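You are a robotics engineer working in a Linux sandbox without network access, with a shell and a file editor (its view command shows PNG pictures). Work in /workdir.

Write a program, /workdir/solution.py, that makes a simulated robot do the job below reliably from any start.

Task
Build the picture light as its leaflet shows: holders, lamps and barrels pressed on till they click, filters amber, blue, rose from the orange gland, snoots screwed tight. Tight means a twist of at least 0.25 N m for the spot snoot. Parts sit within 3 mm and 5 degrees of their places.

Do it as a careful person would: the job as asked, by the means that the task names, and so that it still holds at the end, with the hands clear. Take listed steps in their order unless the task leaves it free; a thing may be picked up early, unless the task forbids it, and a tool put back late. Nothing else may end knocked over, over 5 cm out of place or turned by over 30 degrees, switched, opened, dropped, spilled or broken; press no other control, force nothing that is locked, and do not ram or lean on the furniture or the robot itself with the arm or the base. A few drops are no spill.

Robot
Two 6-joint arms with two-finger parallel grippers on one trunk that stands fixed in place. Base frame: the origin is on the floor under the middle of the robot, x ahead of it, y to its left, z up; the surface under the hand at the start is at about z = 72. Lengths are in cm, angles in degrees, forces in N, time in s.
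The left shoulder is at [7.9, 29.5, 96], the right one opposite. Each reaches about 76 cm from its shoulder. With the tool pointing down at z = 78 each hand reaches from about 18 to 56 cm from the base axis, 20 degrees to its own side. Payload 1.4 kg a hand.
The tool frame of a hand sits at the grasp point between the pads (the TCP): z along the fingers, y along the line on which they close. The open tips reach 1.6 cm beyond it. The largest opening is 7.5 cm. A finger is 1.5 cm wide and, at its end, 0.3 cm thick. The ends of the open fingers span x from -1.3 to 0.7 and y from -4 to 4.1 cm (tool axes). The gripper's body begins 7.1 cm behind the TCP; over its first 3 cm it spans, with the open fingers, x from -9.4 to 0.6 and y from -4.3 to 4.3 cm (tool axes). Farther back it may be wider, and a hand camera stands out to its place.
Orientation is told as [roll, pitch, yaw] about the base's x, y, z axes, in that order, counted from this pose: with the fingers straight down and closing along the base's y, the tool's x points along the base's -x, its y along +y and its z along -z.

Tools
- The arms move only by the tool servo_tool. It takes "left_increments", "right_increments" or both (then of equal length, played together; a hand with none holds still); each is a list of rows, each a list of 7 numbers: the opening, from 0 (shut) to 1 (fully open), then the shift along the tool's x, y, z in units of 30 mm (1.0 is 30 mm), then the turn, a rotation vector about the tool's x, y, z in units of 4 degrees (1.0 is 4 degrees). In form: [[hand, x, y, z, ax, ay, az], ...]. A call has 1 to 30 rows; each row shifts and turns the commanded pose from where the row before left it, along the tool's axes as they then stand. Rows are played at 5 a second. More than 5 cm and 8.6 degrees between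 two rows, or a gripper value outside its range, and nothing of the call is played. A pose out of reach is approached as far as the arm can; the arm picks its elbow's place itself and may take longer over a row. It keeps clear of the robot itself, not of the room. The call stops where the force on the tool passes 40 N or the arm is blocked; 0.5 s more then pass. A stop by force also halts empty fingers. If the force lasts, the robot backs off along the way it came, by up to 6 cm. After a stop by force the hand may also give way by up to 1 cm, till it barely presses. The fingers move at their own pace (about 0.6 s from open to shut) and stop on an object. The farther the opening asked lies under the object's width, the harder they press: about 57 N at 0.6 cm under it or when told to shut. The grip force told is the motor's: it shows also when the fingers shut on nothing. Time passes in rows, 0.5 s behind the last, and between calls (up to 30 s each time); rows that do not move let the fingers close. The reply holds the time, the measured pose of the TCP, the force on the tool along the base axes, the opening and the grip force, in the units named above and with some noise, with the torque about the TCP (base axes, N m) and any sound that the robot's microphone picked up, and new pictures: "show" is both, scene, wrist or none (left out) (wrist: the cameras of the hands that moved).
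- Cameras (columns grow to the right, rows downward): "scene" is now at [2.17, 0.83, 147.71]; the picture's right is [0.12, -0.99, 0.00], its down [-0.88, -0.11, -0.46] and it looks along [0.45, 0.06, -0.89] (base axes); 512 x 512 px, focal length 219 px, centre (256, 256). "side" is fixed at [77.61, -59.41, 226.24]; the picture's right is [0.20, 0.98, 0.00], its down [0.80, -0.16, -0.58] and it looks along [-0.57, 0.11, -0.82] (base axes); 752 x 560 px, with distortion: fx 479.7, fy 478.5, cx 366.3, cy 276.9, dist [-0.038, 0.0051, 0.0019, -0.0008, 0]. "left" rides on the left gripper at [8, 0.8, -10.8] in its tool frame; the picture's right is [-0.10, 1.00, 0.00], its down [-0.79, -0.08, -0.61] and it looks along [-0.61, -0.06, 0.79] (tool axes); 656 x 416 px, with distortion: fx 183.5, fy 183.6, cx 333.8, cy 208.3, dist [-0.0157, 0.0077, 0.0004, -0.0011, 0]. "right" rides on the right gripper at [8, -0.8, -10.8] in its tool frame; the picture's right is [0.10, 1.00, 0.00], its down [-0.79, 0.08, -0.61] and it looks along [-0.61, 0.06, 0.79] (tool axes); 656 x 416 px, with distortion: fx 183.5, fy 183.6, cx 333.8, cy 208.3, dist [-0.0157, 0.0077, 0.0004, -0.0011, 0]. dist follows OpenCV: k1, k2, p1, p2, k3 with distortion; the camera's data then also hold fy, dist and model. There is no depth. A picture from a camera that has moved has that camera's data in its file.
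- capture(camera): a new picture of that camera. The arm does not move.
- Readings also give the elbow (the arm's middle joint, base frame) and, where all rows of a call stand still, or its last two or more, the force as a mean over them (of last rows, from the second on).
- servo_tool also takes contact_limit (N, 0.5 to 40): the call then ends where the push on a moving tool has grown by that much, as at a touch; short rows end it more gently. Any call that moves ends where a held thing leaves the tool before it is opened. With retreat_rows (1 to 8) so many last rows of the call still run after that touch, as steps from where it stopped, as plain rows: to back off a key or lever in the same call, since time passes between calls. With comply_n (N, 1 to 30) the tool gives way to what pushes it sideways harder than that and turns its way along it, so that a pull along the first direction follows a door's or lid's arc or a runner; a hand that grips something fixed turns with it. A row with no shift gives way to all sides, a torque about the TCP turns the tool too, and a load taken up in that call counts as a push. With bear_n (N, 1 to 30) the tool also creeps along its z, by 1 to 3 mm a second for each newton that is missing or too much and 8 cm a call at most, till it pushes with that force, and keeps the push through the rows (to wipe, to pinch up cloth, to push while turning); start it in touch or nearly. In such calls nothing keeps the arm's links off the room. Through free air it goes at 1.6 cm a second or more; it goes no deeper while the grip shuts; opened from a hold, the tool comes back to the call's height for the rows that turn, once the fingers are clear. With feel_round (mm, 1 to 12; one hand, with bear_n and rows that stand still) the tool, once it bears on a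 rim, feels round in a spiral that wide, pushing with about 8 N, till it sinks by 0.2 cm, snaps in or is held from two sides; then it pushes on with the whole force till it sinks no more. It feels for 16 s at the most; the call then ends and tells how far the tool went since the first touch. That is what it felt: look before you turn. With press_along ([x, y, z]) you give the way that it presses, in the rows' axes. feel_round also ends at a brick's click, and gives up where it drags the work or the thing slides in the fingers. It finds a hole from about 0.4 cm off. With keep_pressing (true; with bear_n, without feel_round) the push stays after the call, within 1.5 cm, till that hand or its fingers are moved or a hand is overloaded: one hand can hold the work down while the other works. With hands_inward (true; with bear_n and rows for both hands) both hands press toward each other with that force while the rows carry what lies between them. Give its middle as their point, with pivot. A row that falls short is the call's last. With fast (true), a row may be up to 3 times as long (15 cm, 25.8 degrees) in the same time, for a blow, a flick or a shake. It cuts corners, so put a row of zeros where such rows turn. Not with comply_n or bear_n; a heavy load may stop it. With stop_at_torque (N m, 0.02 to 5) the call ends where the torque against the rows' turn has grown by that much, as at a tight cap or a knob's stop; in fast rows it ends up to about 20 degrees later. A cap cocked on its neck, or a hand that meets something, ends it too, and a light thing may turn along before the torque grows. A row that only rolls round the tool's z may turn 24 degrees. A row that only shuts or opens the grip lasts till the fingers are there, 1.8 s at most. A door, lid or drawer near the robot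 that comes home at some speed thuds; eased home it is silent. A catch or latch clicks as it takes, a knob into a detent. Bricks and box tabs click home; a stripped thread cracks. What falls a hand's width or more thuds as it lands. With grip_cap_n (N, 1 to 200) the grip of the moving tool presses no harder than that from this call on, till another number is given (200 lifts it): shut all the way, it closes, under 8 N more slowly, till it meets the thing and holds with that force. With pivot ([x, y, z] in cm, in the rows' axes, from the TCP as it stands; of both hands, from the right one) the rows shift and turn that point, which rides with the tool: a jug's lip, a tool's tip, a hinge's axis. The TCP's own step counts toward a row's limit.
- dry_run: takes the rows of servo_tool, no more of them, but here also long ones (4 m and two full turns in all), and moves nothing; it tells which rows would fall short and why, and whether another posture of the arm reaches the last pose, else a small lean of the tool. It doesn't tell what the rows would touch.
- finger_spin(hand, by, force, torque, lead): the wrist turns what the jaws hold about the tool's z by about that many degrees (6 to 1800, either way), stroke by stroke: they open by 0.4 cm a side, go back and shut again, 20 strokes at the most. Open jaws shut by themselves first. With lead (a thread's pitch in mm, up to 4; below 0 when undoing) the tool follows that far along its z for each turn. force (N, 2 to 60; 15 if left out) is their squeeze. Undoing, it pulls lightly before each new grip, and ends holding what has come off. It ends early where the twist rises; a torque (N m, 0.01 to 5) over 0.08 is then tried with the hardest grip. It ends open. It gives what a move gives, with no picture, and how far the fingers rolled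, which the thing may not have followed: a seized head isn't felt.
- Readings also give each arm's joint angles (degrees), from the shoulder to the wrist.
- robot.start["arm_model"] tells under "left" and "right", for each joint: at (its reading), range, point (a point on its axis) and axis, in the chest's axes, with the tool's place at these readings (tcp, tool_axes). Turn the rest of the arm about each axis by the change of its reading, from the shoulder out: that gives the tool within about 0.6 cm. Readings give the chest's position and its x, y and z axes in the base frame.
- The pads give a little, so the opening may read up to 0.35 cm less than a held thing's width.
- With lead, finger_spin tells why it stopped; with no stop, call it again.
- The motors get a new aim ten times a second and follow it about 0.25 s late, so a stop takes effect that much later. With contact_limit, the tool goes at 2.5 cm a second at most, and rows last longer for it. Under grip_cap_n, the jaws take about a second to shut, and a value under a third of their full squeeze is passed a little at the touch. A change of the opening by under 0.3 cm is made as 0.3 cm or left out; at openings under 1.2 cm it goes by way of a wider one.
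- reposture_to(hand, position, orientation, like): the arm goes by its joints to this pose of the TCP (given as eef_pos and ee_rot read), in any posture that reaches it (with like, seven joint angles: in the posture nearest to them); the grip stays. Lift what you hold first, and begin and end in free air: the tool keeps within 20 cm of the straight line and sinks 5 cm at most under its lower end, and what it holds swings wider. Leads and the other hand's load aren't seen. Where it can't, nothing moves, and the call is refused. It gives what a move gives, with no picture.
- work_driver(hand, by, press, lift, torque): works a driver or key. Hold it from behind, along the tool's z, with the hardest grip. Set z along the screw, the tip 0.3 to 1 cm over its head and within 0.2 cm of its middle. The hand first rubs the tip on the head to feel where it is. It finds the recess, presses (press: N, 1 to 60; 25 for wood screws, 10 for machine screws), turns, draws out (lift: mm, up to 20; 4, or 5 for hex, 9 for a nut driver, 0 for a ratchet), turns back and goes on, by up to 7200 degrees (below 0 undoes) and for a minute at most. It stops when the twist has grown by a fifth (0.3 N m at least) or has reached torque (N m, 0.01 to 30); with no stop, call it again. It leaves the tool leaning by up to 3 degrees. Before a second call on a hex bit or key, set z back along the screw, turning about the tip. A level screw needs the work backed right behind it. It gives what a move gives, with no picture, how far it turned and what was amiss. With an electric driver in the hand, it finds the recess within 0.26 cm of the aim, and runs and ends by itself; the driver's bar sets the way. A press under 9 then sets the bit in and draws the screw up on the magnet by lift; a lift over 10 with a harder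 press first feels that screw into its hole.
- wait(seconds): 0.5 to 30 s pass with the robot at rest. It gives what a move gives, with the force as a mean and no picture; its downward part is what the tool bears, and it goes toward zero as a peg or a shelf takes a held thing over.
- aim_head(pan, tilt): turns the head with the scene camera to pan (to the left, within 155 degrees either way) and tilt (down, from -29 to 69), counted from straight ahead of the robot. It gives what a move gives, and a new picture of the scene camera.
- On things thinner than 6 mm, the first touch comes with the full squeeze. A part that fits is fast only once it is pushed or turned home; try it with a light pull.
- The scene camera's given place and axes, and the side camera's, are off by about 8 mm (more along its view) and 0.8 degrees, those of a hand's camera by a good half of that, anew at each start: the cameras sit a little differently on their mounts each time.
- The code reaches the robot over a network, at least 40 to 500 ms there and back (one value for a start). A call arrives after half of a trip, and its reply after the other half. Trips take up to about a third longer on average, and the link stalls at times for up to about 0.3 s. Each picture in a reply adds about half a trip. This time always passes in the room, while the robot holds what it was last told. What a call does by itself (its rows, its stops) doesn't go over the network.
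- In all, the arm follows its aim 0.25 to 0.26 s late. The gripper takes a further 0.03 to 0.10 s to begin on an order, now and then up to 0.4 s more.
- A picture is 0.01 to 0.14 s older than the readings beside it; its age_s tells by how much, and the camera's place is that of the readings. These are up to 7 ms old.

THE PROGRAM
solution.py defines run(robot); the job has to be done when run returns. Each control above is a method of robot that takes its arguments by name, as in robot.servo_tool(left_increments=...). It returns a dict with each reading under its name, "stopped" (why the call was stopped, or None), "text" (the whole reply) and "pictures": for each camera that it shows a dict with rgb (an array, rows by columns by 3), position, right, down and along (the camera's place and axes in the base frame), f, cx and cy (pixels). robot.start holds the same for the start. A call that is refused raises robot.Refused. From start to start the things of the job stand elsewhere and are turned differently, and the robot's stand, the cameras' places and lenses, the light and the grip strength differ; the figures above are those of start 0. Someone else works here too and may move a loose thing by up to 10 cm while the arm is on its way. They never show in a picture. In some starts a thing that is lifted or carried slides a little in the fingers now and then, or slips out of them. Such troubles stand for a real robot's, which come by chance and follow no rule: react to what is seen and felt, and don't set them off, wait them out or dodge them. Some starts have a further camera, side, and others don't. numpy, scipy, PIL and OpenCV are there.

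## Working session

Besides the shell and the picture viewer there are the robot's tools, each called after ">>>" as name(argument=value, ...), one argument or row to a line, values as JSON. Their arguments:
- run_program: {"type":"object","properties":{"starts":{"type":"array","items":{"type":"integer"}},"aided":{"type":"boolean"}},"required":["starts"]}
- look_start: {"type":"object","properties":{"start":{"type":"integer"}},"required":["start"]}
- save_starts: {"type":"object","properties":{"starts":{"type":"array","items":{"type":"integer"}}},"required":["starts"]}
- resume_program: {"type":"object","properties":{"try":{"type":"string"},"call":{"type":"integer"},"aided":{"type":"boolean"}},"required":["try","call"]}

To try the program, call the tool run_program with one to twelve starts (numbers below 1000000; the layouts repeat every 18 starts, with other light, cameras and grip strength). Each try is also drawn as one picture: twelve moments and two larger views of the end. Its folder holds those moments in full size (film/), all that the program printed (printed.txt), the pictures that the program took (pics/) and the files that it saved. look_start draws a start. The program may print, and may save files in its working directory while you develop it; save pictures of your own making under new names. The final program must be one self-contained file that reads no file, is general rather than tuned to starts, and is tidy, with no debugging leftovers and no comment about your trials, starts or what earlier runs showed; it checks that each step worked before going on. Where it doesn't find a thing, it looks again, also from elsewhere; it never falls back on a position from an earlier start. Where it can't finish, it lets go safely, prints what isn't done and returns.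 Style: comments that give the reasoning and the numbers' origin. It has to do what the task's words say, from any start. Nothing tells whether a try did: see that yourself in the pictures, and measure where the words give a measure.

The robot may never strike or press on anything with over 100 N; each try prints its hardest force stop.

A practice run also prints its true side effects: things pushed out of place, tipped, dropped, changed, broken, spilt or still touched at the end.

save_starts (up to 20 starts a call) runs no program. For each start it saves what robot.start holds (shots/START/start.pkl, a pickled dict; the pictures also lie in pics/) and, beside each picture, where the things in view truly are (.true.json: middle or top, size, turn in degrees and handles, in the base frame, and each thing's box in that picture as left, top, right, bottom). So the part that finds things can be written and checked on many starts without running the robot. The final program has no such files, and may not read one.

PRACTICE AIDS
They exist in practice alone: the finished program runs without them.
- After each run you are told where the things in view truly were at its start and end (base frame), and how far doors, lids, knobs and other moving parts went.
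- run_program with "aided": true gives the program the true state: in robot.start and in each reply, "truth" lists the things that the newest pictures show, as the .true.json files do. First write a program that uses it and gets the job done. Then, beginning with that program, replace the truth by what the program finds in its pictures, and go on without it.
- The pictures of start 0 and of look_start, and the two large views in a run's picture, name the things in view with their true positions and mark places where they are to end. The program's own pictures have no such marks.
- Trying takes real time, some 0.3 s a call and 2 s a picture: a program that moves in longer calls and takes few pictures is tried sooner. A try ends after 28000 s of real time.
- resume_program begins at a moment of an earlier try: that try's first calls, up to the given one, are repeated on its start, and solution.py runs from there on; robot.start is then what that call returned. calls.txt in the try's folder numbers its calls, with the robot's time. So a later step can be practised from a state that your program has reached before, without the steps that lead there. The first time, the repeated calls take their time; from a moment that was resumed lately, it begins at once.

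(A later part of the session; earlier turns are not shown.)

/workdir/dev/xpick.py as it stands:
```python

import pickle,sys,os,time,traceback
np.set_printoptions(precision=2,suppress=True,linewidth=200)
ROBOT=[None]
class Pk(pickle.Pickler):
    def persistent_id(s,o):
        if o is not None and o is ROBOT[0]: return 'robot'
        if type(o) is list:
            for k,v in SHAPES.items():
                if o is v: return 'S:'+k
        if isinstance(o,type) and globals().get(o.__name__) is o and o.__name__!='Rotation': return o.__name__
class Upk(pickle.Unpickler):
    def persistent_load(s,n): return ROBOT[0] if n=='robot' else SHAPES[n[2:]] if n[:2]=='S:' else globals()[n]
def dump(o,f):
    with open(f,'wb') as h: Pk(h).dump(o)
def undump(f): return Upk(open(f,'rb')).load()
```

```bash
cd /workdir; cat dev/src/60_plan.py
```

```text
# ---------------------------------------------------------------------------
# Planning: which hand takes a part how, and whether it must be put down on the way
# ---------------------------------------------------------------------------

# A way to hold a part: the fingers close across the z axis of `frame`, from one of the
# azimuths round it. The frame's origin lies `depth` down the pads, which read `width`.
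Hold = namedtuple("Hold", "frame depth width azimuths", defaults=[np.arange(0, 360, 10)])
# hold: the one with which the part is mounted
# socket, seat: the part that takes it, and its own underside's height in that part's frame
# entry: how far above its seat its end meets the socket's rim
# tilt:  degrees that its top leans away from the arm as it enters. With one edge low it
#        finds the rim from twice as far off; a peg and a ring need opposite edges low.
# leans: the hand's least and greatest lean at the seat, from the part's axis. Between them
#        the camera sees the socket past the part.
Kind = namedtuple("Kind", "hold socket seat entry tilt leans")
FILTER = Kind(Hold(pose(1.3 * Z), 1.15, 4.6), "barrel", 4.35, 0.6, 0, (0, 35))
KINDS = {"holder": Kind(Hold(pose(4.5 * Z), 0.6, 4.9), "bar", 1.45, 1.15, -4, (0, 50)),
         "lamp": Kind(Hold(pose(3.25 * Z), 0.4, 3.38), "holder", 5.05, 0.5, -3, (-20, 45)),
         "barrel": Kind(Hold(pose(3.6 * Z), 0.4, 4.88), "holder", 5.0, 0.95, 5, (10, 50)),
         "amber": FILTER, "blue": FILTER, "rose": FILTER,
         "snoot": Kind(Hold(pose(1.4 * Z), 0.6, 5.58), "barrel", 4.2, 0.75, 6.5, (10, 45))}
# To draw a holder out of a corner: across its foot either way, or from end to end.
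# To get a lamp off its face: with the fingertips, further down its reflector.
SPARE_HOLDS = {"holder": [Hold(pose(1.85 * Z), 0.8, 5.1, (90, 270)), Hold(pose(1.85 * Z), 0.8, 2.4, (0, 180)),
                          Hold(pose(2.975 * Z, turn(0, 90)), 0.4, 5.85, (0, 180))],
               "lamp": [Hold(pose(2.7 * Z), 1.35, 3.25)]}
KEYED = ("holder", "lamp")  # their plugs are oblong, and go in either way round
CLICKING = ("holder", "lamp", "barrel")
FILTERS = ("amber", "blue", "rose")  # in their order from the gland
# The ways in which a part rests: tilt of its axis, turn about that axis, and the risk
# (as a cost) that it falls over or rolls when it is put down so.
RESTS = {"holder": [(0, 0, 3), (68, 90, 0), (92, 0, 0.5), (180, 0, np.inf)],
         "lamp": [(0, 0, np.inf), (68, 90, 1), (180, 0, np.inf)],
         "barrel": [(0, 0, 0), (90, 0, 3), (180, 0, 1)], "snoot": [(0, 0, 0), (90, 0, 4), (180, 0, 1)],
         **{colour: [(0, 0, 0), (90, 0, 6), (180, 0, 1)] for colour in FILTERS}}
TOPPLING = {"lamp": [(112, 90, 6)]}  # set down so, a lamp falls onto its side
HARDEST = 37  # N: the hardest steady push, since the robot stops at 40
APPROACH = 6.0  # cm that the hand comes straight down
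# The cost of one more grasp, and of standing a lamp on a holder for it, against that of a cramped grasp.
PUTTING_DOWN, STANDING_BY = 2.5, 10
# A round part that lies tipped turns by some degrees as the fingers close, which a picture hardly shows.
UNSURE_GRIP = 8


def resting(kind, tilt, roll):
    """The part's pose when it rests on the plane z = 0 with its middle over the origin."""
    part = Thing(kind, pose(rotation=turn(1, tilt) @ turn(2, roll)))
    return shifted(part.frame, -np.r_[part.middle[:2], apply(part.frame, part.corners)[:, 2].min()])


def perched(part):
    """Whether a loose part lies up on the light rather than on the floor."""
    return part.middle[2] > BOARD_TOP + 5


def grip_at(hold, lean, azimuth):
    """The part's pose in the tool frame (or a stack of them) when it is held so."""
    axes = turn(2, azimuth) @ turn(1, -lean) @ FINGERS_DOWN
    return inverse(hold.frame @ pose(-axes @ [-0.3, 0, hold.depth], axes))  # the pads' middle is at x = -0.3


def grips_of(kind, hold):
    azimuth, lean = (grid.ravel() for grid in np.meshgrid(hold.azimuths, np.arange(-175, 180, 10)))
    grips = grip_at(hold, lean, azimuth)
    # No wider piece of the part, such as a holder's foot, may come between the fingers.
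    hand = Thing("hand", pose(), hand_solids(hold.width + 0.3))
    points = outline(SHAPES[kind], 1.2) if kind == "holder" else Thing(kind, pose()).corners
    return grips[clearance(apply(grips, points), [hand]) > 0]


def lean_of(grips):
    """The hand's lean from the part's axis, positive where it lowers the camera."""
    return np.degrees(np.arctan2(-grips[..., 0, 2], -grips[..., 2, 2]))


def cramp(bench, arm, tools, opening, but, push=0.0):
    """How risky it is to work at these tool poses, coming from above (inf: impossible)."""
    costs = np.full(len(tools), np.inf)
    live = np.flatnonzero(tools[:, 2, 2] < -0.45)  # leaning further, the hand's body meets the board
    poses = np.stack([shifted(tools[live], up * Z) for up in (0, 1.5, APPROACH + 1)], 1)
    joints = backward(arm.base, poses)
    # To push, the soft joints are aimed some centimetres lower, and that aim must be allowed too.
    aims = np.concatenate([joints, joints[:, :1] + arm.lead(joints[:, :1], poses[:, :1, :3, 3], -(push + 2) * Z)], 1)
    reach, trunk = (joint_room(aims) + [0, 0, 0, 3]).min(1), trunk_room(arm, aims).min(1)
    kept = (reach > 0) & (trunk > 0.5)
    live, poses, joints, reach, trunk = (values[kept] for values in (live, poses, joints, reach, trunk))
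    if not len(live):
        return costs
    floors = [bench.table, bench.board]
    others = [*bench.scene(*but, *floors), *bench.around]
    fingers = apply(poses, finger_points(opening))
    # The fingers come to within 2 mm of where they are sent; the body's model is rougher.
    room = np.minimum(clearance(fingers, others).min(1),
                      clearance(apply(poses, BODY_POINTS), floors + others).min(1) - 0.3)
    floor = clearance(fingers[:, 0], floors)
    tilt = angle_between(poses[:, 0, :3, 2], -Z)
    cost = (4 * np.exp(-room / 0.5) + 0.7 * np.exp(-floor / 0.3) + 2 * np.exp(-reach / 5) + 4 * np.exp(-trunk)
            + (tilt / 60)**2 + (joints[:, 0, 4] / 60)**2 + (joints[:, 0, 5] / 200)**2)
    cost += 50 * np.maximum(-floor, 0)  # as a last resort, the floor may hold the fingertips up a little
    for step in (inverse(failed) @ poses[:, 0] for failed in arm.failed):
        cost += 4 * np.exp(-np.sum(step[:, :3, 3]**2, 1) / 9 - (3 - np.trace(step[:, :3, :3], axis1=1, axis2=2)) / 0.2)
    costs[live] = np.where((room > 0.15) & (floor > -0.25), cost, np.inf)
    return costs


def pick_opening(hold):
    return min(hold.width + 2.2, FULL_OPENING)


def seat_of(bench, kind, slot):
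    """Where the part belongs: upright in its socket as that now stands."""
    socket = bench.bar.frame @ pose([(slot - 1) * PITCH, 0, 0]) if kind == "holder" else \
        bench.stations[slot][KINDS[kind].socket].frame
    place = socket[:3, 3] + socket[:3, 2] * KINDS[kind].seat
    return pose(place, turn(2, heading(socket[:3, 0])))


def tilted(arm, kind, frame):
    """The frame with the tilt that this kind of part has as it enters."""
    across = unit(np.cross(Z, frame[:3, 3] - arm.base[:3, 3]))
    return nudged(frame, np.r_[0, 0, 0, KINDS[kind].tilt * across])


def seat_costs(bench, arm, part, slot, grips, keyed=True):
    """For each grip, the cost of mounting the part with it, and the part's turn that gives it."""
    kind, lean = part.kind, lean_of(grips)
    least, most = KINDS[kind].leans
    excess = np.abs(lean - np.clip(lean, least, most))
    usable = np.flatnonzero(excess < 9)
    keyed = keyed and kind in KEYED
    turns = np.arange(0, 360, 180 if keyed else 10)
    seats = seat_of(bench, kind, slot) @ pose(rotation=turn(2, turns))
    entries = np.array([tilted(arm, kind, shifted(seat, [0, 0, KINDS[kind].entry])) for seat in seats])
    own, costs = [part, *bench.stations[slot].values()], np.full((len(grips), len(turns)), np.inf)
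    # A round part's grips differ only in their lean, so one of each is worked out.
    _, first, same = np.unique((np.arange(len(grips)) if keyed else lean)[usable].round(1),
                               return_index=True, return_inverse=True)
    if len(usable):
        tools = [(frames @ inverse(grips[usable[first]])[:, None]).reshape(-1, 4, 4) for frames in (seats, entries)]
        worst = np.maximum(*(cramp(bench, arm, poses, KINDS[kind].hold.width + 1.4, own, push)
                             for poses, push in zip(tools, (HARDEST * (kind in CLICKING), 8))))
        costs[usable] = worst.reshape(len(first), -1)[same]
    # The lower the camera, the less it tells of how far off the socket is.
    costs += ((np.maximum(lean - 25, 0) / 14)**2 + (excess / 4)**2)[:, None]
    return costs.min(1), turns[costs.argmin(1)]


def free_spots(bench, but, count=10):
    """Places on the bare board with the most room round them, some way apart."""
    local = np.stack(np.meshgrid(np.arange(-36, 29, 1.5), np.arange(-11, 11.1, 1.5), [0.5]), -1).reshape(-1, 3)
    spots = apply(bench.board.frame, local)
    racks = Thing("racks", bench.board.frame, bench.board.solids[1:])
    room = clearance(spots[:, None], [racks, *bench.scene(*but, bench.table, bench.board)], enough=7)
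    room -= 0.01 * np.hypot(spots[:, 0] - 36, spots[:, 1] / 2)  # rather where both hands work at ease
    along, behind, _ = apply(inverse(bench.bar.frame), spots).T
    room[(np.abs(along) < 21) & (behind > 0)] = 0  # the light will grow in front of these
    chosen = []
    while len(chosen) < count and (room.max() > 3.4 or not chosen):
        chosen.append(spots[room.argmax()] - 0.5 * Z)
        room[np.linalg.norm(spots - chosen[-1], axis=1) < 5] = 0
    return chosen


def handling(bench, part, frames, grips, hold, slant=0.4):
    """The cost of taking or leaving the part at these poses: by pose, arm and grip."""
    tools = frames[:, None] @ inverse(grips)
    # Unless the fingers close about level, the upper one comes down on the part.
    slants = np.abs(tools[..., 2, 1])
    level = slants < slant
    costs = np.full((len(frames), 2, len(grips)), np.inf)
    for k, arm in enumerate(bench.arms):
        costs[:, k][level] = cramp(bench, arm, tools[level], pick_opening(hold), [part]) + (slants[level] / 0.25)**2
    return costs


class Plan:
    """The cost still to come of holding a part with each arm and grip, on its way to a slot.

    With no slot, the part is only to get to an open place.
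    """

    def __init__(self, bench, part, slot):
        self.bench, self.part, self.slot, self.hold = bench, part, slot, KINDS[part.kind].hold
        self.grips = grips_of(part.kind, self.hold)
        self.costs = np.full((2, len(self.grips)), np.inf) if slot is None else \
            np.array([seat_costs(bench, arm, part, slot, self.grips)[0] for arm in bench.arms])
        leans = lean_of(self.grips).round()
        self.alike = leans == np.unique(leans)[:, None]
        if part.kind == "lamp" and not perched(part):
            # On the floor, the turn of its plug is not known; an unlucky one means standing it on a holder.
            self.pool(self.costs, lambda costs: np.minimum(costs, costs.min(1, keepdims=True) + STANDING_BY).mean(1))
        self.stops, self.onward, self.by_stop = np.zeros((0, 4, 4)), np.zeros(0), np.inf
        self.doubt = UNSURE_GRIP * (part.kind not in KEYED and 0.7 < abs(part.frame[2, 2]) < 0.985)
        # What is round rests at any turn about its axis, and so does a lamp on its side.
        self.spins = pose(rotation=turn(2, np.arange(0, 360, 180 if part.kind == "holder" else 10)))

    def pool(self, costs, summary):
        """Give the grips that differ only by a turn of the part one cost."""
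        for same in self.alike:
            costs[:, same] = summary(costs[:, same])[:, None]

    def allow_stops(self):
        """Add the ways by which the part is put down and taken anew, up to three times."""
        kind, spots, frames, risks = self.part.kind, free_spots(self.bench, [self.part]), [], []
        for tilt, roll, risk in RESTS[kind] + TOPPLING.get(kind, []):
            headings = [0] if kind not in KEYED and tilt in (0, 180) else np.arange(0, 360 if tilt else 180, 22.5)
            rests = pose(rotation=turn(2, np.array(headings))) @ resting(kind, tilt, roll)
            if risk < np.inf:
                frames += [shifted(rests, spot) for spot in spots]
                risks += [risk] * (len(rests) * len(spots))
        self.stops = np.concatenate(frames)
        for made in self.bench.stops_made:  # these have not led on, and going round in circles must end
            risks = risks + 1.5 * (np.linalg.norm((self.stops - made)[:, :3, 2:] * [8, 1], axis=(1, 2)) < 3)
        moves = np.concatenate([handling(self.bench, self.part, some, self.grips, self.hold, 0.05) for some in frames])
        for _ in range(3):
            later = moves + (0 if self.slot is None else self.costs)
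            self.onward = later.min((1, 2)) + risks + PUTTING_DOWN
            self.by_stop = (moves + self.onward[:, None, None]).min(0)
            if kind != "holder":
                self.pool(self.by_stop, lambda costs: costs.min(1))
            self.costs = np.minimum(self.costs, self.by_stop)

    def leaving(self, grip, hold, drop=0.0):
        """The cost of leaving the part with this grip: by stop, arm and turn of the part."""
        return handling(self.bench, self.part, shifted(self.stops, drop * Z), grip @ self.spins, hold)

    def first_grasp(self, awkward=False):
        """The whole cost, and the arm, hold and grip with which to take the part where it lies."""
        kind, options = self.part.kind, []
        awkward |= kind == "holder" or self.part.frame[2, 2] < -0.9
        spares = SPARE_HOLDS.get(kind, []) if len(self.stops) and awkward else []
        for hold in [self.hold, *spares]:
            grips = self.grips if hold is self.hold else grips_of(kind, hold)
            picks = handling(self.bench, self.part, self.part.frame[None], grips, hold)[0]
            costs = picks + (np.minimum(self.costs + self.doubt, self.by_stop) if hold is self.hold else np.inf)
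            if spares:
                # These grips have not been weighed for the stops yet. A lamp's differ only in their lean.
                groups = np.arange(len(grips)) if kind == "holder" else lean_of(grips).round()
                usable = np.argsort(picks.min(0))[:np.isfinite(picks.min(0)).sum()]
                for group in list(dict.fromkeys(groups[usable]))[:30]:
                    same = groups == group
                    onward = self.leaving(grips[same][0], hold) + self.onward[:, None, None]
                    costs[:, same] = np.minimum(costs[:, same], picks[:, same] + onward.min((0, 2))[:, None] + 1)
            side, k = np.unravel_index(costs.argmin(), costs.shape)
            options.append((costs.min(), self.bench.arms[side], hold, grips[k]))
        best = min(options, key=lambda option: option[0])
        return best if awkward or best[0] < 25 else self.first_grasp(True)

    def best_stop(self, arm):
        """The cost and the pose of the best place for the arm to put the part down, as it now holds it."""
        if not len(self.stops):
            self.allow_stops()
        options = []
        for drop in (0, 0.6):  # where the fingertips would meet the board first, the part falls the last millimetres
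            totals = self.leaving(self.part.grip, self.part.hold, drop)[:, self.bench.arms.index(arm)]
            totals += np.minimum(self.onward, 99)[:, None] + 6 * drop
            stop, k = np.unravel_index(totals.argmin(), totals.shape)
            options.append((totals.min(), shifted(self.stops[stop], drop * Z) @ inverse(self.spins[k])))
        return min(options, key=lambda option: option[0])


def any_stop(bench, arm):
    """A pose in which the held part just touches the bare board, whether it will stay so or topple."""
    part, tools = arm.held, []
    points = np.concatenate([apply(part.grip, part.corners), finger_points(FULL_OPENING) + 0.2 * Z])
    for spot in free_spots(bench, []):
        for lean, yaw in product((0, 20, 40), range(-120, 121, 30)):
            tool = leaning(arm, spot, lean, yaw)
            tools.append(shifted(tool, (spot[2] - apply(tool, points)[:, 2].min() + 0.05) * Z))
    return tools[cramp(bench, arm, np.array(tools), pick_opening(part.hold), []).argmin()] @ part.grip
```

```bash
cd /workdir; cat dev/src/70_handling.py
```

```text
# ---------------------------------------------------------------------------
# Taking a part and putting it down
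# ---------------------------------------------------------------------------

LYING = (0.6, 0.6, 0.05, 0.3, 0.3, 8)  # how far a resting part may be off where it was seen


def stand_up(bench):
    """Set all that is built upright on the bar."""
    for slot, station in enumerate(bench.stations):
        for kind, part in station.items():
            part.frame = seat_of(bench, kind, slot)


def true_spin(view, part, others):
    """How a holder is turned about its own axis. Its round head matches at any turn, so a fit may miss that."""
    spins = [pose(rotation=turn(2, spin)) for spin in np.arange(0, 180, 7.5 if part.kind == "holder" else 180)]
    scores = [edge_match([view], part.at(part.frame @ spin), others, lattice(0.2, 0.1)).max() for spin in spins]
    return spins[np.argmax(scores) if max(scores) > scores[0] + 0.08 else 0]


def see_held(bench, view, fresh=False):
    """Measure how the held part sits in the fingers. Tells whether it shows there.

    One picture hardly tells the distance. So a part fresh from the board is taken to be at
    the height that it had there, and later it is taken to slide only downwards.
    """
    held = view.arm.held
    held.grip = held.grip @ true_spin(view, held.at(view.tool @ held.grip), bench.scene())
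    axes, fits = turn(2, heading(view.tool[:3, 1]) - 90), []
    for sunk, swung in [(0, 0), (0, 0), (0.5, 0), (1, 0), *((sunk, swung) for sunk in (0, 0.6) for swung in (-24, -12, 12, 24))]:
        # The grasp tells the part's tilt better than a picture does, so at first it is kept.
        spread = ((0.3, 0.3, 0.03) if fresh else (0.02, 0.1, 0.3)) + ((2, 2, 3) if fits else (0.2, 0.4, 1 + 2 * fresh))
        held.frame = shifted(view.tool @ pose(rotation=turn(1, swung)) @ held.grip, -sunk * Z)
        pivot = pose((held.frame @ held.hold.frame)[:3, 3], axes)
        share = fit_things([view], [held], bench.scene(), spread, (5, 4, 3, 2, 1.5), pivot)
        # Before a cluttered ground a wrong pose may fit fairly, so a slide or a swing must show clearly.
        bonus = (0.15, 0.08, -0.15 * (share < 0.8))[min(len(fits), 2)]
        fits.append((share + bonus, inverse(view.tool) @ held.frame))
        if len(fits) > 1 and max(fit[0] for fit in fits) > 0.7:
            break
    note("held", held.kind, np.round([fit[0] for fit in fits], 2), "lean", lean_of(max(fits, key=lambda fit: fit[0])[1]).round(1), "moved", max(fits, key=lambda fit: fit[0])[1][:3, 3] - held.grip[:3, 3])
    share, grip = max(fits, key=lambda fit: fit[0])
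    held.grip = grip if share > 0.35 else held.grip
    held.frame = view.tool @ held.grip
    return share > 0.35


def find_bar(bench, views, reach):
    """Fit the bar anew within this reach, with all that is built on it. Returns how well it shows."""
    bar, others = bench.bar, bench.scene(bench.bar, *bench.built)
    guesses = [bar.at(bar.frame @ pose(rotation=turn(2, yaw))) for yaw in np.arange(-3 * reach, 3.1 * reach, 1.5)]
    score, guess = best_guesses(views, guesses, others, lattice(reach, 0.1 + 0.015 * reach))[0]
    bar.frame = guess.frame
    stand_up(bench)
    fit_things(views, [bar], bench.scene(), (0.3, 0.3, 0.001, 0.001, 0.001, 1), (4, 3, 2, 1.5))
    stand_up(bench)
    return score


def fit_to_bar(bench, view):
    """Correct the view by the bar, which stands loose and may have slid. Returns the share of it that fits."""
    held = [view.arm.held] if view.arm.held else []
    share = fit_camera(view, [bench.bar], bench.scene() + held)[0]
    if share < 0.8:
        before, camera = bench.bar.frame, view.camera
        view.place()
        find_bar(bench, [view], 1.5)
        anew = fit_camera(view, [bench.bar], bench.scene() + held)[0]
        note("bar slid?", round(share, 2), round(anew, 2), bench.bar.frame[:2, 3] - before[:2, 3], to_vector(bench.bar.frame[:3, :3] @ before[:3, :3].T))
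        if anew > max(share + 0.1, 0.5):
            return anew
        bench.bar.frame = before
        stand_up(bench)
        view.place(camera)
    return share


def look_round(bench, arm, fresh=False):
    """A picture from where the arm is, by which its model and its hold are set right."""
    view = arm.view()
    if arm.held:
        see_held(bench, view, fresh)
    shares = fit_camera(view, [bench.bar, bench.board], [*bench.scene(), *filter(None, [arm.held])])
    note("round", shares)
    bench.bar_lost |= shares[0] < 0.25
    arm.trust(view)
    return view


def plug_turn(view, lamp):
    """How clearly the lamp's plug shows (0.2 to 0.7 if it does), and how far it is turned.

    The plug is a light oblong on a darker ground, at its place within the reflector's rim. The
    reflector's highlight has far more contrast, so only the directions of the edges count.
    """
    slopes = view.slopes.mean(-1)
    directions = slopes / np.hypot(np.linalg.norm(slopes, axis=-1, keepdims=True), 0.03)
    middle = view.pixels(lamp.frame[:3, 3])
    shifts = lattice(16, 0.5)[:, None, :2]  # pixels: out here, the hands may be 1.4 cm off each other

    def match(solid, spin, polarity):
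        """A score for each size and shift of the solid's outline."""
        thing = Thing("lamp", lamp.frame @ pose(rotation=turn(2, spin)), [solid])
        points, normals, _ = Edges.expected(view, thing, [], 1.5)
        pixels = view.pixels(apply(thing.frame, points))
        inwards = normals * np.sign(np.sum(normals * (pixels.mean(0) - pixels), 1))[:, None]
        found = np.array([cv2.remap(directions, np.float32(middle + size * (pixels - middle) + shifts), None, cv2.INTER_LINEAR)
                          for size in (0.92, 0.98, 1.04)])
        along = np.sum(found * inwards[:, ::-1] * [1, -1], -1)
        return np.mean(polarity(np.sum(found * inwards, -1)) - np.abs(along), -1)

    rim = match(lamp.solids[2], 0, np.abs)
    scores = np.array([np.max(match(lamp.solids[0], spin, np.positive) + 0.5 * rim) for spin in range(0, 180, 3)])
    # The best turn must stand out from those more than 25 degrees off it.
    best, apart = scores.argmax(), wrapped(np.arange(60) - scores.argmax(), 60)
    near = np.maximum(scores - scores[best] + 0.06, 0) * (np.abs(apart) < 5)
    return scores[best] - scores[np.abs(apart) > 8].max(), 3 * (best + np.average(apart, weights=near))


def see_plug(bench, arm):
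    """Hold the lamp out to the other camera, to learn how its plug is turned.

    The reflector hides the plug from above, and on the board it stands in its own shade.
    """
    lamp = arm.held
    # The plug points across to the other arm, where that can look at it within 20 degrees of its axis.
    across = turn(2, -80 * arm.outward) @ turn(1, -80) @ turn(2, np.arange(0, 360, 10))
    heights = np.array([91, 96, 101])
    choices = backward(arm.base, pose([38, 0, 0] + heights[:, None, None] * Z, across) @ inverse(lamp.grip))
    bench.clear_away(arm.other)
    roomy = (arm_room(arm, choices, arm.state.width, bench.obstacles(arm)) > 2.5) & (trunk_room(arm, choices) > 1)
    way = np.abs(choices - arm.joints).max(-1)
    merits = np.minimum(joint_room(choices), 12) - 0.5 * heights[:, None] - 0.03 * way - 99 * ~roomy
    bench.move(arm, choices[np.unravel_index(merits.argmax(), merits.shape)])
    lamp.frame = arm.tool @ lamp.grip
    for lean, yaw in ((70, 90), (60, 110), (60, 80)):
        view = bench.look_at(arm.other, lamp.frame[:3, 3], 16, lean, yaw * arm.outward)
        lead, spin = plug_turn(view, lamp) if view else (0, 0)
        note("plug", round(lead, 2), round(spin, 1), lamp.frame[:3, 3], view and angle_between(lamp.frame[:3, 3] - view.eye, lamp.frame[:3, 2]).round())
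        if lead > 0.15:
            lamp.grip = lamp.grip @ pose(rotation=turn(2, spin))
            return
    raise Trouble("the lamp's plug does not show clearly")


def go_above(bench, arm, tool, height, push=2):
    """Travel to a height over the tool pose, and make sure that the robot would go on down."""
    arm.task = tool
    above = backward(arm.base, shifted(tool, height * Z))
    ready = with_elbow(arm.base, above, backward(arm.base, tool)[2])  # the elbow may then rest on the way down
    bench.travel(arm, ready if abs(np.sum((ready - above)[1:4])) < 4 and joint_room(ready) > 0 else above)
    if not arm.allows(arm.line_to(tool), push):
        raise Trouble("the robot will not take its hand there")


def reach_for(arm, tool):
    """Bring the open hand down to the tool pose, again if it stops off it."""
    for _ in range(4):
        path = arm.line_to(shifted(tool, max(arm.tool[2, 3] - tool[2, 3] - 1.5, 2) * Z), tool)
        miss, last_step = arm.come_down(path, contact_limit=20), path[-1] - path[-2]
        note("reach", miss, "step", last_step, "lag", arm.state.lag, "lean", to_vector(arm.tool[:3, :3] @ tool[:3, :3].T))
        lags = np.clip(np.sign(last_step) * arm.state.lag, 0.6 * FRICTION, 1.3 * FRICTION)
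        arm.friction += 0.5 * (np.abs(last_step) > 0.8) * (lags - arm.friction)
        if -0.33 < miss[2] < 0.13 and np.hypot(*miss[:2]) < 0.3:  # a little high, the tips miss a filter
            return
    if np.linalg.norm(miss) > 0.6:
        raise Trouble("the hand is held up on its way")


def least_likeness(part):
    """How well one picture must show a part at its known place. A lamp mirrors, and shows fainter."""
    return 0.33 if part.kind == "lamp" else 0.42


def recognise(bench, views, part, least_score):
    """Fit the part anew where it lies, give or take a centimetre. Tells whether it shows there."""
    others, seen = [Thing("desk", bench.board.frame), *bench.scene(part)], as_seen(part.kind, part.frame)
    shifts = lattice(1, 0.08)
    scores = edge_match(views, seen, others, shifts) - 0.05 * np.linalg.norm(shifts, axis=1)
    seen.frame = shifted(seen.frame, shifts[scores.argmax()])
    round_and_upright = part.kind != "holder" and abs(part.frame[2, 2]) > 0.99
    fit_things(views, [seen], others, (*LYING[:5], 0.01 if round_and_upright else LYING[5]), (5, 4, 3, 2, 1.5))
    score = edge_match(views, seen, others, lattice(0.1 * (len(views) > 1), 0.1), apart=True)[0]
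    note("seen", len(views), score.round(2), seen.frame[:3, 3] - part.frame[:3, 3], to_vector(seen.frame[:3, :3] @ part.frame[:3, :3].T))
    if score > least_score:
        part.frame = grounded(bench, part.at(seen.frame))
    return score > least_score


def look_again(bench, part, least_score):
    """Where the part did not show from above, something may have been in the way. If not, it counts as missing."""
    views = views_of(bench, part.middle, 19)
    if not views or not recognise(bench, views, part, least_score):
        bench.lose(part)
        raise Trouble(f"the {part.kind} is not where it was")


def take(bench, arm, part, hold, grip, least_score):
    """Go to the part, see that it is still there, grasp it and lift it."""
    part.hold, part.tries, arm.opening = hold, 0, pick_opening(hold)
    go_above(bench, arm, part.frame @ inverse(grip), APPROACH)
    if not recognise(bench, [look_round(bench, arm)], part, least_score):
        look_again(bench, part, least_score)
        go_above(bench, arm, part.frame @ inverse(grip), APPROACH)
        look_round(bench, arm)
    reach_for(arm, part.frame @ inverse(grip))
    bench.lose(part)  # till it is safe in the fingers
    arm.grip(0)
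    note("width", arm.state.width)
    if abs(arm.state.width - part.hold.width) > 0.45:
        raise Trouble(f"the fingers did not close on the {part.kind} as planned")
    # The fingers draw the part to their middle and square it to their faces.
    grip = inverse(arm.tool) @ part.frame
    centre = grip @ part.hold.frame
    squared = nudged(centre, np.r_[0, -centre[1, 3], 0, np.degrees(np.cross(centre[:3, 2], unit(centre[:3, 2] * [1, 0, 1])))])
    part.grip, arm.held = squared @ inverse(centre) @ grip, part
    arm.follow(arm.line_to(shifted(arm.tool, [0, 0, 4])), 1.5)
    arm.task = bench.last_place = None
    look_round(bench, arm, fresh=True)


def let_go(arm):
    """Open the fingers a little and lift them off."""
    width, arm.held = arm.state.width, None
    arm.grip(width + 1.4)
    arm.follow(arm.line_to(shifted(arm.tool, APPROACH * Z)), 1.5)
    arm.task = None


def put_down(bench, arm, frame):
    part = arm.held
    go_above(bench, arm, frame @ inverse(part.grip), 4)
    look_round(bench, arm)
    tool = frame @ inverse(part.grip)
    with suppress(Trouble):  # a touch may end the way down
        arm.come_down(arm.line_to(shifted(tool, Z), shifted(tool, -0.25 * Z)), contact_limit=20)
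    miss = (arm.tool - tool)[:3, 3]
    note("put down", miss)
    if miss[2] > 0.6 + 0.4 * part.tries:  # failed tries may have swung the part in the fingers
        raise Trouble(f"something lies under the {part.kind}")
    part.frame = shifted(frame, miss * [1, 1, 0])
    part.frame = laid_flat(bench, part)
    bench.loose.append(part)
    bench.stops_made.append(frame)
    let_go(arm)
    if not recognise(bench, [look_round(bench, arm)], part, least_likeness(part)):
        look_again(bench, part, least_likeness(part))
```

```bash
cd /workdir; cat dev/src/75_mount.py dev/src/77_screw.py
```

```text
# ---------------------------------------------------------------------------
# Mounting a part
# ---------------------------------------------------------------------------

LAMP_TOP = 2.6  # cm over the barrel's entry
OVER_FILTER = 1.05  # cm over its seat: a snoot stands on its filter at 1.5, on its barrel's rim at 0.75


class Search:
    """Where a socket may truly be, from where it seems to be, judged by how deep each try sank."""

    CELL = 0.04

    def __init__(self, part, fingers, fixed, sightline, free):
        steps, entry = np.arange(-110, 111) * self.CELL, part.frame
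        ground = entry[:3, 3] + np.stack(np.meshgrid(steps, steps, [0], indexing="ij"), -1).reshape(-1, 3)

        def heights(things, side):
            eye = entry[:3, 3] + 2000 * side * Z
            rays = unit(ground - eye)
            return np.clip(2000 * side + cast(eye, rays, things)[0] * rays[:, 2], -9, 9).reshape(len(steps), -1)

        def sinks(thing):
            under = heights([thing], -1)
            under[:30] = under[-30:] = under[:, :30] = under[:, -30:] = 9
            rows, columns = np.nonzero(under < 1.2)
            return np.array([[np.min(under[rows, columns] - top[rows + i, columns + j], initial=free)
                              for j in range(-30, 31)] for i in range(-30, 31)])

        # Chamfers and the play of the stack forgive about one cell on each side.
        top = cv2.erode(heights(fixed, 1), np.ones((3, 3)))
        alone = sinks(part)
        # In its socket, the part sinks less than `free` where the fingers meet the rim before.
        self.sunk = min(alone.max(), max(sinks(fingers)[alone > alone.max() - 0.05].min(), 0.2))
        self.sinks = np.minimum(alone, self.sunk)
        self.offsets = np.stack(np.meshgrid(*[steps[95:-95]] * 3, indexing="ij"), -1)
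        # A picture tells least of the distance along its line of sight.
        along = self.offsets @ sightline
        across = np.linalg.norm(self.offsets - along[..., None] * sightline, axis=-1)
        self.belief = (1 + (along / 0.4)**2 + (across / 0.17)**2)**-4.0

    def best(self):
        """The offset at which the part is likeliest to go in."""
        # Where a part goes in over a wide span, as a lamp's pins do in the slot, the middle is the safest.
        wanted = (self.sinks > self.sunk - 0.05) * np.outer(*[cv2.getGaussianKernel(len(self.sinks), 12)] * 2)
        chances = fftconvolve(self.belief.sum(2), cv2.GaussianBlur(wanted, (0, 0), 1.5), "same")
        height = np.average(self.offsets[..., 2], weights=self.belief)
        return np.r_[self.offsets[np.unravel_index(chances.argmax(), chances.shape)][0, :2], height]

    def learn(self, reached):
        """Take in where the part came to rest; gives the chance that this is in the socket."""
        beside = reached - self.offsets
        rows, columns = np.moveaxis(np.clip(np.round(beside[..., :2] / self.CELL).astype(int) + 30, 0, 60), -1, 0)
        surprise = np.minimum(-beside[..., 2], self.sunk) - self.sinks[rows, columns]
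        self.belief *= 0.03 + cv2.GaussianBlur(np.exp(-0.5 * (surprise / 0.07)**2), (0, 0), 1.2)
        self.inside = cv2.dilate(1.0 * (self.sinks[rows, columns] > self.sunk - 0.05), np.ones((3, 3))) * (surprise > -0.1)
        return np.average(self.inside, weights=self.belief)

    def refute(self):
        """Take in that the last try was not in the socket after all."""
        self.belief *= 1 - 0.85 * self.inside


class Mounting:
    """Brings the part that an arm holds into its socket and fixes it there.

    The fits leave about half a millimetre, but a joint that starts to slide jumps by half a
    degree, which is 4 mm for the shoulder. So the large joints only bring the part near. The
    wrist, backed off and returned, sets it over the socket; the shoulder alone then lowers it.
    """

    def __init__(self, bench, arm, slot, spin):
        self.bench, self.arm, self.slot, self.spin = bench, arm, slot, spin
        self.kind, self.stack = arm.held.kind, list(bench.stations[slot].values())
        self.offset, self.clicks = np.zeros(6), arm.clicks

    @property
    def seat(self):
        return seat_of(self.bench, self.kind, self.slot) @ pose(rotation=turn(2, self.spin))

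    @property
    def entry(self):
        return nudged(tilted(self.arm, self.kind, shifted(self.seat, KINDS[self.kind].entry * Z)), self.offset)

    @property
    def part(self):
        return self.arm.tool @ self.arm.held.grip

    @property
    def depth(self):
        return self.entry[2, 3] - self.part[2, 3]

    @property
    def height(self):
        return self.part[2, 3] - self.seat[2, 3]

    @property
    def caught(self):
        """Whether the part may be fast, so that lifting it would drag the bar. A snoot's thread takes at once."""
        if self.kind == "snoot":
            return self.height < OVER_FILTER and np.linalg.norm((self.part - self.seat)[:2, 3]) < 0.8
        return self.arm.clicks > self.clicks

    def joints_for(self, frame):
        return backward(self.arm.base, frame @ inverse(self.arm.held.grip))

    def sight(self):
        """Measure the part, the hand and the socket in one picture."""
        bench, held, view = self.bench, self.arm.held, self.arm.view()
        stand_up(bench)
        if not see_held(bench, view):
            raise Trouble(f"the {held.kind} does not show in the fingers")
        share = fit_to_bar(bench, view)
        note("bar", round(share, 2))
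        if share < 0.35:
            bench.bar_lost = True
            raise Trouble("the bar is not where it was")
        held.frame = view.tool @ held.grip
        self.arm.trust(view)
        if self.stack:
            # A holder has some degrees of play in its slot, and all on it sways with it.
            q = fit_things([view], self.stack, [*bench.scene(), held], (0.12, 0.12, 0.04, 1.5, 1.5, 1.5),
                       (6, 4, 3, 2, 1.5), self.stack[0].frame @ pose(0.6 * Z))
            note("stack", round(q, 2), to_vector(self.stack[0].frame[:3, :3] @ seat_of(bench, "holder", self.slot)[:3, :3].T), self.stack[0].frame[:3, 3] - seat_of(bench, "holder", self.slot)[:3, 3])
        self.sightline = unit(held.middle - view.eye)

    def lowering(self):
        """The joints' turns that bring the part to its entry, by shoulder and wrist.

        Also gives where it would land by the shoulder alone (x, y, z and turn, from the entry),
        and the slopes of these four by the joints.
        """
        part, entry = self.part, self.entry
        slopes = jacobian(self.arm.base, self.arm.joints, part[:3, 3])[[0, 1, 2, 5]]
        wanted = np.r_[entry[:3, 3] - part[:3, 3], to_vector(entry[:3, :3] @ part[:3, :3].T)[2] * (self.kind in KEYED)]
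        free = [1, 3, 4, 5] if self.kind in KEYED else [1, 3, 4]
        turns = np.zeros(6)
        turns[free] = np.linalg.solve(slopes[:len(free), free], wanted[:len(free)])
        return turns, slopes[:, 1] * wanted[2] / slopes[2, 1] - wanted, slopes

    def set_wrist(self, tolerance=0.07):
        arm = self.arm
        for _ in range(4):
            turns, landing, slopes = self.lowering()
            if np.hypot(*landing[:2]) < tolerance and abs(landing[3]) < 0.8:
                return
            sideways = np.linalg.norm(slopes[:2] - np.outer(slopes[:2, 1], slopes[2] / slopes[2, 1]), axis=0)
            needed = np.r_[0, 0, 0, (np.abs(turns) * sideways > 0.6 * tolerance)[3:5], abs(landing[3]) > 0.7]
            way = needed * np.where(slopes[2] > 0, -1, 1)  # backing off then lifts the part
            goal = arm.state.joints + needed * turns
            arm.send([goal - 1.6 * way, goal - 1.6 * way, goal + way * arm.lags], 2)
            arm.lags += 0.3 * needed * (np.clip(way * arm.state.lag, 0.4, 1.1) - arm.lags)

    def swing(self, height):
        """Bring the part to this height over its entry by the shoulder alone."""
        change = np.eye(6)[1] * (self.depth + height) / self.lowering()[2][2, 1]
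        change += FRICTION * np.sign(change)
        self.arm.send([self.arm.state.joints + share * change for share in (0.5, 0.7, 0.85, 1)], 2)

    def hover(self, height):
        """Come down to this height over the entry, on the arc that the shoulder will follow."""
        joints = self.joints_for(self.entry)
        joints[1] += height / jacobian(self.arm.base, joints, self.entry[:3, 3])[2, 1]
        tool = forward(self.arm.base, joints)
        self.arm.follow(self.arm.line_to(shifted(tool, 0.9 * Z), tool), 0.8, rest=2)

    def pass_lamp(self):
        """Bring the barrel's lower end down round its lamp, which leaves it 4 mm on each side."""
        for attempt in range(6):
            self.offset[:3] = turn(2, 140 * attempt) @ [0.25 * (attempt > 1), 0, LAMP_TOP]
            self.hover(0.9)
            self.set_wrist(tolerance=0.1)
            self.swing(-0.9)
            note("lamp passed?", self.part[:3, 3] - self.entry[:3, 3])
            if self.depth > 0.45:
                self.offset[:3] = 0
                return
            self.swing(1.2)
            self.sight()
        raise Trouble("the barrel does not pass over its lamp")

    def approach(self):
        """Bring the part over its socket; gives the search for that, and a height that is clear of it."""
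        arm = self.arm
        # A lamp stands in the way of its barrel, which must first be set right over it.
        proud = [part for part in self.stack if (self.kind, part.kind) == ("barrel", "lamp")]
        go_above(self.bench, arm, self.entry @ inverse(arm.held.grip), 4 + LAMP_TOP * bool(proud),
                 HARDEST if self.kind in CLICKING else 8)
        self.sight()
        if proud:
            self.pass_lamp()
        hand = Thing("hand", self.entry @ inverse(arm.held.grip), hand_solids(arm.state.width)[:2])
        search = Search(arm.held.at(self.entry), hand, [self.bench.bar, *(part for part in self.stack if part not in proud)],
                        self.sightline, 0.3 if self.kind in CLICKING else 0.42)
        note("hover", round(0.55 - search.sinks[22:-22, 22:-22].min(), 2), "sunk", search.sunk, "in-area mm2", 0.16 * np.sum(search.sinks >= search.sunk - 0.05), search.best())
        return search, 0.55 - search.sinks[22:-22, 22:-22].min()

    def rise(self, height):
        """Swing up clear of the socket; a sticking shoulder may need telling twice."""
        for _ in range(2):
            if self.depth > -0.3:
                self.swing(height + 0.2)

    def enter(self, fix=True):
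        """Try the part on its socket till it is in, each time where that is now likeliest."""
        fix = fix and self.kind in CLICKING
        (search, height), pressed = self.approach(), False
        self.hover(height)
        self.set_wrist(tolerance=0.12)
        for attempt in range(12):
            if attempt % 3 == 0 or pressed:
                self.sight()
            self.offset = np.r_[search.best(), 0, 0, (self.kind in KEYED) * min(attempt / 2, 5) * np.sin(2.4 * attempt)]
            self.set_wrist()
            self.swing(-0.45 - search.sunk)
            if self.caught:
                return
            reached = self.part[:3, 3] - self.entry[:3, 3] + self.offset[:3]
            chance = search.learn(reached)
            note("peck", attempt, "aim", 10 * self.offset[:3], "reached", 10 * reached, "chance", round(chance, 2), truth_near(self.arm.reply, self.seat[:3, 3], 1.5, self.kind))
            # A light press does no harm and often slips the part in, so it is tried on a small chance.
            pressed = chance > 0.1 or reached[2] < -0.12 if fix else chance > 0.6
            if not pressed:
                self.rise(height)
                continue
            self.straighten()
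            if self.press(attempt) if fix else self.height < KINDS[self.kind].entry - search.sunk + 0.17:
                return
            search.refute()
            self.hover(height)
        raise Trouble(f"the {self.kind} does not find its socket")

    def slip_on(self):
        """Hook the snoot's far edge over its barrel, tip it upright and wiggle it down onto the thread."""
        arm, height = self.arm, self.approach()[1]
        outwards = unit((self.seat - arm.base)[:3, 3] * [1, 1, 0])
        for attempt in range(4):
            self.offset[:3] = 0.05 * outwards + 0.08 * attempt * turn(2, 140 * attempt + 40) @ outwards
            self.hover(height)
            self.sight()
            self.set_wrist(tolerance=0.1)
            self.swing(-0.6)
            note("snoot down", self.part[:3, 3] - self.seat[:3, 3], tz(self))
            arm.wiggle(self.part[:3, 3], 3, inwards=1.5)
            self.straighten()
            for sideways in (3.5, 4.5, 5.5):
                note("snoot", tz(self))
                if self.height > 0.45:  # on its thread, it is 0.25 over its seat
                    arm.wiggle(self.part[:3, 3], sideways)
            note("snoot end", tz(self))
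            if self.height < OVER_FILTER:
                return
        raise Trouble("the snoot does not find its barrel")

    def mount(self):
        try:
            if self.kind == "snoot":
                self.slip_on()
            else:
                self.enter()
        except Trouble:
            if not self.caught:
                raise

    def straighten(self):
        """Tip the part upright about its lower end, which a light push keeps in the socket."""
        for _ in range(2):
            part = self.part
            tilt = np.degrees(np.cross(part[:3, 2], Z))
            if np.linalg.norm(tilt) > 1:
                path = [self.joints_for(nudged(part, np.r_[0, 0, 0, share * tilt])) for share in np.linspace(0.2, 1, 5)]
                self.arm.follow(path, 1.0, push=6)
                note("straight", np.degrees(np.cross(self.part[:3, 2], Z)), self.part[:3, 3] - self.seat[:3, 3], self.arm.state.force)

    def press(self, attempt):
        """Push straight down, harder and harder, till the part clicks."""
        arm = self.arm
        anchor, per_newton = arm.state.joints, arm.lead(arm.joints, self.part[:3, 3], -Z)
        force, entry = 6, KINDS[self.kind].entry
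        for goal in (14, 22, 28, 33, 38, 44):
            try:
                arm.send(anchor + np.outer(np.linspace(force, goal, 4 if force else 9)[1:], per_newton), 2)
                force = goal
            except Trouble:
                force = 0  # the robot took the wrist's lag for a block, and has eased off
            note("press", goal, self.part[:3, 3] - self.seat[:3, 3], arm.state.force, arm.clicks > self.clicks)
            # At 14 N, what is in its socket has sunk half way to its seat. A part on the rim is spared
            # the hard push, with a growing allowance, since its height may be misjudged.
            on_rim = goal == 14 and self.height > 0.6 * entry + 0.08 + min(0.02 * attempt, 0.15)
            on_rim |= not force and self.height > entry - 0.12  # eased off, the height reads true
            if self.caught or on_rim or abs(arm.state.width - arm.held.hold.width) > 0.5:
                break
        if force:
            arm.send(anchor + np.outer(np.linspace(force, 2, 5)[1:], per_newton), 2)
        note("unloaded", self.part[:3, 3] - self.seat[:3, 3], arm.state.force)
        return self.caught


class Screwing:
    """Turns a snoot that sits on its barrel till it is tight.

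    Its thread is right-handed and three turns long. A far snoot is reached only with the hand
    leaning, so the strokes go about the snoot's axis and not about the tool's.
    """

    HOLD = KINDS["snoot"].hold
    OPENING = HOLD.width + 1.4
    TIGHT = 0.38  # N m over the twist of free turning: the 0.25 asked, and more than the reading's error

    def __init__(self, bench, slot):
        self.bench, self.snoot, self.free_twists = bench, bench.stations[slot]["snoot"], [0.09]
        stand_up(bench)
        swings, options = np.arange(-130, 131, 10), []
        for self.arm in bench.arms:
            for self.lean in range(-30, 51, 5):
                costs = cramp(bench, self.arm, self.tools(swings), self.OPENING, bench.stations[slot].values())
                # Long strokes are quicker. Their last 10 degrees are kept for drawing tight.
                options += [(costs[low:high + 1].max() + 30 / (high - low - 1),
                             self.arm, self.lean, swings[high], swings[low + 1])
                            for low in range(len(swings)) for high in range(low + 3, min(low + 14, len(swings)))]
        cost, self.arm, self.lean, self.first, self.last = min(options, key=lambda option: option[0])
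        note("sweep", round(cost, 1), self.arm.side, self.lean, self.first, self.last)
        if cost == np.inf:
            raise Trouble("no hand has room to turn the snoot")

    @property
    def outward(self):
        return heading(self.snoot.frame[:3, 3] - self.arm.base[:3, 3])

    @property
    def swing(self):
        return wrapped(heading(self.arm.tool[:3, 1]) - 90 - self.outward)

    @property
    def twist(self):
        """What resists the turn about the snoot's axis, in N m."""
        state, lever = self.arm.state, self.arm.tool[:3, 3] - self.snoot.frame[:3, 3]
        return state.torque[2] + np.cross(lever, state.force)[2] / 100

    def tools(self, swings):
        return pose(self.snoot.frame[:3, 3] + 0.15 * Z) @ inverse(grip_at(self.HOLD, self.lean, self.outward + swings))

    def swing_to(self, goal, pace, **options):
        """Take the hand round the snoot, `pace` degrees a row."""
        swings = np.linspace(self.swing, goal, int(abs(goal - self.swing) / 7.5) + 2)[1:]
        self.arm.follow(list(backward(self.arm.base, self.tools(swings))), pace / 2, rest=2, **options)

    def grasp_at(self, swing):
        if self.arm.state.grip > 5:
            self.arm.grip(self.OPENING)
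        self.swing_to(swing, 8)
        self.arm.grip(0)
        if abs(self.arm.state.width - self.HOLD.width) > 0.4:
            raise Trouble("the fingers did not close on the snoot")

    def draw_tight(self):
        """Turn on in small steps, and tell whether the twist comes."""
        twists = []
        for goal in self.swing - 1.5 * np.arange(1, 8):
            self.swing_to(goal, 1.5, push=5)
            twists.append(self.twist - np.median(self.free_twists))
            if min(twists[-2:]) > self.TIGHT and len(twists) > 1:
                break
        note("draw", np.round(twists, 2), tr(self.arm, self.snoot.frame[:3, 3]))
        # Where the barrel turns along in its holder first, the twist stays lower.
        return np.mean(twists[-2:]) > 0.28

    def stroke(self):
        """One stroke clockwise. Tells whether the snoot then holds."""
        self.grasp_at(self.first)
        if self.snoot.turned < 150:  # it may still hang on the rim
            self.arm.wiggle(self.snoot.frame[:3, 3], 4.5)
        start, holds = self.swing, False
        while not holds and self.swing > self.last + 4:
            try:
                # A stop comes 0.25 s late, so the last half turn goes slowly.
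                self.swing_to(self.last, 8 if self.snoot.turned + start - self.last < 950 else 2, push=5, stop_at_torque=0.2)
                self.free_twists.append(self.twist)
                break
            except Trouble:
                holds = self.draw_tight()
        self.snoot.turned += start - self.swing
        note("stroke", round(self.snoot.turned), round(self.twist, 2), self.arm.state.force, tr(self.arm, self.snoot.frame[:3, 3]))
        return holds

    def undo(self):
        while self.snoot.turned > -60:
            self.grasp_at(self.last)
            self.swing_to(self.first, 8, stop_at_torque=0.8)
            self.snoot.turned -= self.first - self.last

    def tighten(self):
        """Turn the snoot till it is tight, for four turns at most."""
        arm, holds, limit = self.arm, False, self.snoot.turned + 1440
        arm.opening = FULL_OPENING
        go_above(self.bench, arm, self.tools(self.first), APPROACH)
        look_round(self.bench, arm)
        reach_for(arm, self.tools(self.first))
        while not holds and self.snoot.turned < limit:
            holds = self.stroke()
        if holds and self.snoot.turned < 800:  # it has jammed askew
            self.undo()
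            holds = False
        self.snoot.fast = holds
        with suppress(Trouble):
            self.swing_to(self.swing + 1, 1)
        let_go(arm)
        if not holds:
            raise Trouble("the snoot did not come tight")
```

```bash
cd /workdir; ls runs/049_start150/pics | head -8; ls runs/049_start150/pics | wc -l; ls runs/049_start150/film; head -5 runs/049_start150/calls.txt; cat dev/go.sh dev/mk.sh; cat dev/xbase.py | head -120
```

```text
000_left.json
000_left.png
000_right.json
000_right.png
000_scene.json
000_scene.png
000_side.json
000_side.png
412
00_0s.png
01_76s.png
02_170s.png
03_345s.png
04_541s.png
05_915s.png
06_1126s.png
07_1537s.png
08_1895s.png
09_2588s.png
10_3021s.png
11_3503s.png
1 0.8 s reposture_to
2 1.7 s reposture_to
3 1.8 s dry_run
4 4.1 s servo_tool
5 4.3 s dry_run
#!/bin/bash
# go.sh [upto] [resume]
(cat /workdir/dev/xdo.py; echo "RESUME=${2:-None}"; echo "def main(robot,B,S): job(robot,B,S,${1:-7})") | /workdir/dev/mk.sh
#!/bin/bash
(cat /workdir/dev/src/*.py /workdir/dev/xpick.py /workdir/dev/xbase.py; cat) > /workdir/solution.py
python3 -m pyflakes /workdir/solution.py 2>/dev/null | grep -i undefined; python3 -m py_compile /workdir/solution.py
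LOG=[];BENCH=[None];TAG=[None];CALL0=[0];NOW=[0.]
def note(*a): print('[%d %.0fs]'%(CALL0[0]+len(LOG)-1,NOW[0]),*a,file=OUT[0],flush=True)
OUT=[sys.stdout]
class Spy:
    def __init__(s,r): s.r=r;s.start=r.start;s.Refused=r.Refused;LOG.append(dict(fn='start',kw={},rep=dict(r.start),aim={},tag=None))
    def __getattr__(s,n):
        if n.startswith('__'): raise AttributeError(n)
        def f(**kw):
            rep=getattr(s.r,n)(**kw);B=BENCH[0];NOW[0]=rep.get('time_s',NOW[0])
            LOG.append(dict(fn=n,kw=kw,rep=dict(rep),aim={a.side:None if a.aim is None else a.aim.copy() for a in B.arms} if B else {},tag=TAG[0]))
            if n=='capture' and B:
                LOG[-1]['state']=dict(base={a.side:a.base.copy() for a in B.arms},errors={a.side:a.errors.copy() for a in B.arms},held={a.side:(a.held.kind,a.held.grip.copy()) for a in B.arms if a.held},
                    things=[(t.kind,t.frame.copy()) for t in B.scene(B.table)],nbuilt=len(B.built))
            for l in rep['text'].split('\n'):
                if n!='dry_run' and l.strip() and not l.startswith(('left','right','chest','head','time_s','picture','taken','stops so far')): note('  |',n,l[:300])
            return rep
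        return f
def checkpoint(name,state=None):
    n=CALL0[0]+len(LOG)-1;dump((n,BENCH[0],state),name+'.ck');note('CHECKPOINT',name,'call',n)
_Bench=Bench.__init__
def _init(s,robot): _Bench(s,robot);BENCH[0]=s
Bench.__init__=_init
_run=globals().get('run')
def run(robot):
    OUT[0]=open('out.txt','w');t0=time.time()
    robot=ROBOT[0]=Spy(robot);state=None
    try:
        if 'main' not in globals(): return _run(robot)
        if RESUME:
            CALL0[0],B,state=undump('/workdir/runs/'+RESUME+'.ck');BENCH[0]=B
            for a in B.arms: a.read(robot.start)
        else: B=Bench(robot)
        main(robot,B,state)
    except Exception:
        import traceback;traceback.print_exc(file=OUT[0])
    finally: note('real',round(time.time()-t0),'cpu',round(time.process_time()));pickle.dump(LOG,open('log.pkl','wb'));OUT[0].flush()
RESUME=None
NAMES={'lamp holder':'holder','spot lamp':'lamp','spot barrel':'barrel','spot snoot':'snoot','rose filter':'rose','blue filter':'blue','amber filter':'amber'}
def truth_parts(B):
    T={}
    for e in LOG:
        for t in e['rep'].get('truth',[]): T[(t['name'],tuple(t['centre']))]=t
    T=list(T.values());b=[t for t in T if t['name']=='ceiling bar'][0];P=[]
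    M=B.bar.frame@pose(rotation=turn(2,180*(b['yaw']>0)))@inverse(pose([*b['centre'][:2],BOARD_TOP],turn(2,b['yaw']))@pose([.9,0,0]))
    for t in T:
        if t['name'] in NAMES:
            p=Thing(NAMES[t['name']],pose(rotation=turn(2,t['yaw'])@turn(0,t['tilt'] or 0)));p.frame=M@shifted(p.frame,np.array(t['centre'])-p.middle);P.append(p)
            if not t['tilt']: p.frame[2,3]=BOARD_TOP
    return P
def truth_near(rep,at,r=3.5,kind=None):
    return ' '.join('%s%s y%.0f t%s'%(t['name'][-6:],t['centre'],t['yaw'],t.get('tilt')) for t in rep.get('truth',[]) if 'yaw' in t and ((t['name']=='ceiling bar' and not kind) or np.hypot(*(np.array(t['centre'][:2])-at[:2]))<r) and (not kind or NAMES.get(t['name']) in (kind,KINDS[kind].socket)))
def tz(M):
    T=M.arm.reply.get('truth',[]);s=M.seat[:3,3]
    g=lambda n:min([t for t in T if NAMES.get(t['name'])==n] or [dict(centre=[0,0,0],tilt=0)],key=lambda t:np.linalg.norm(np.array(t['centre'])-s))
    a,b=g('snoot'),g('barrel');return '%.2f(%.1f t%s b%s)'%(M.height,a['centre'][2]-b['centre'][2]-3.53,a.get('tilt'),b.get('tilt'))
```

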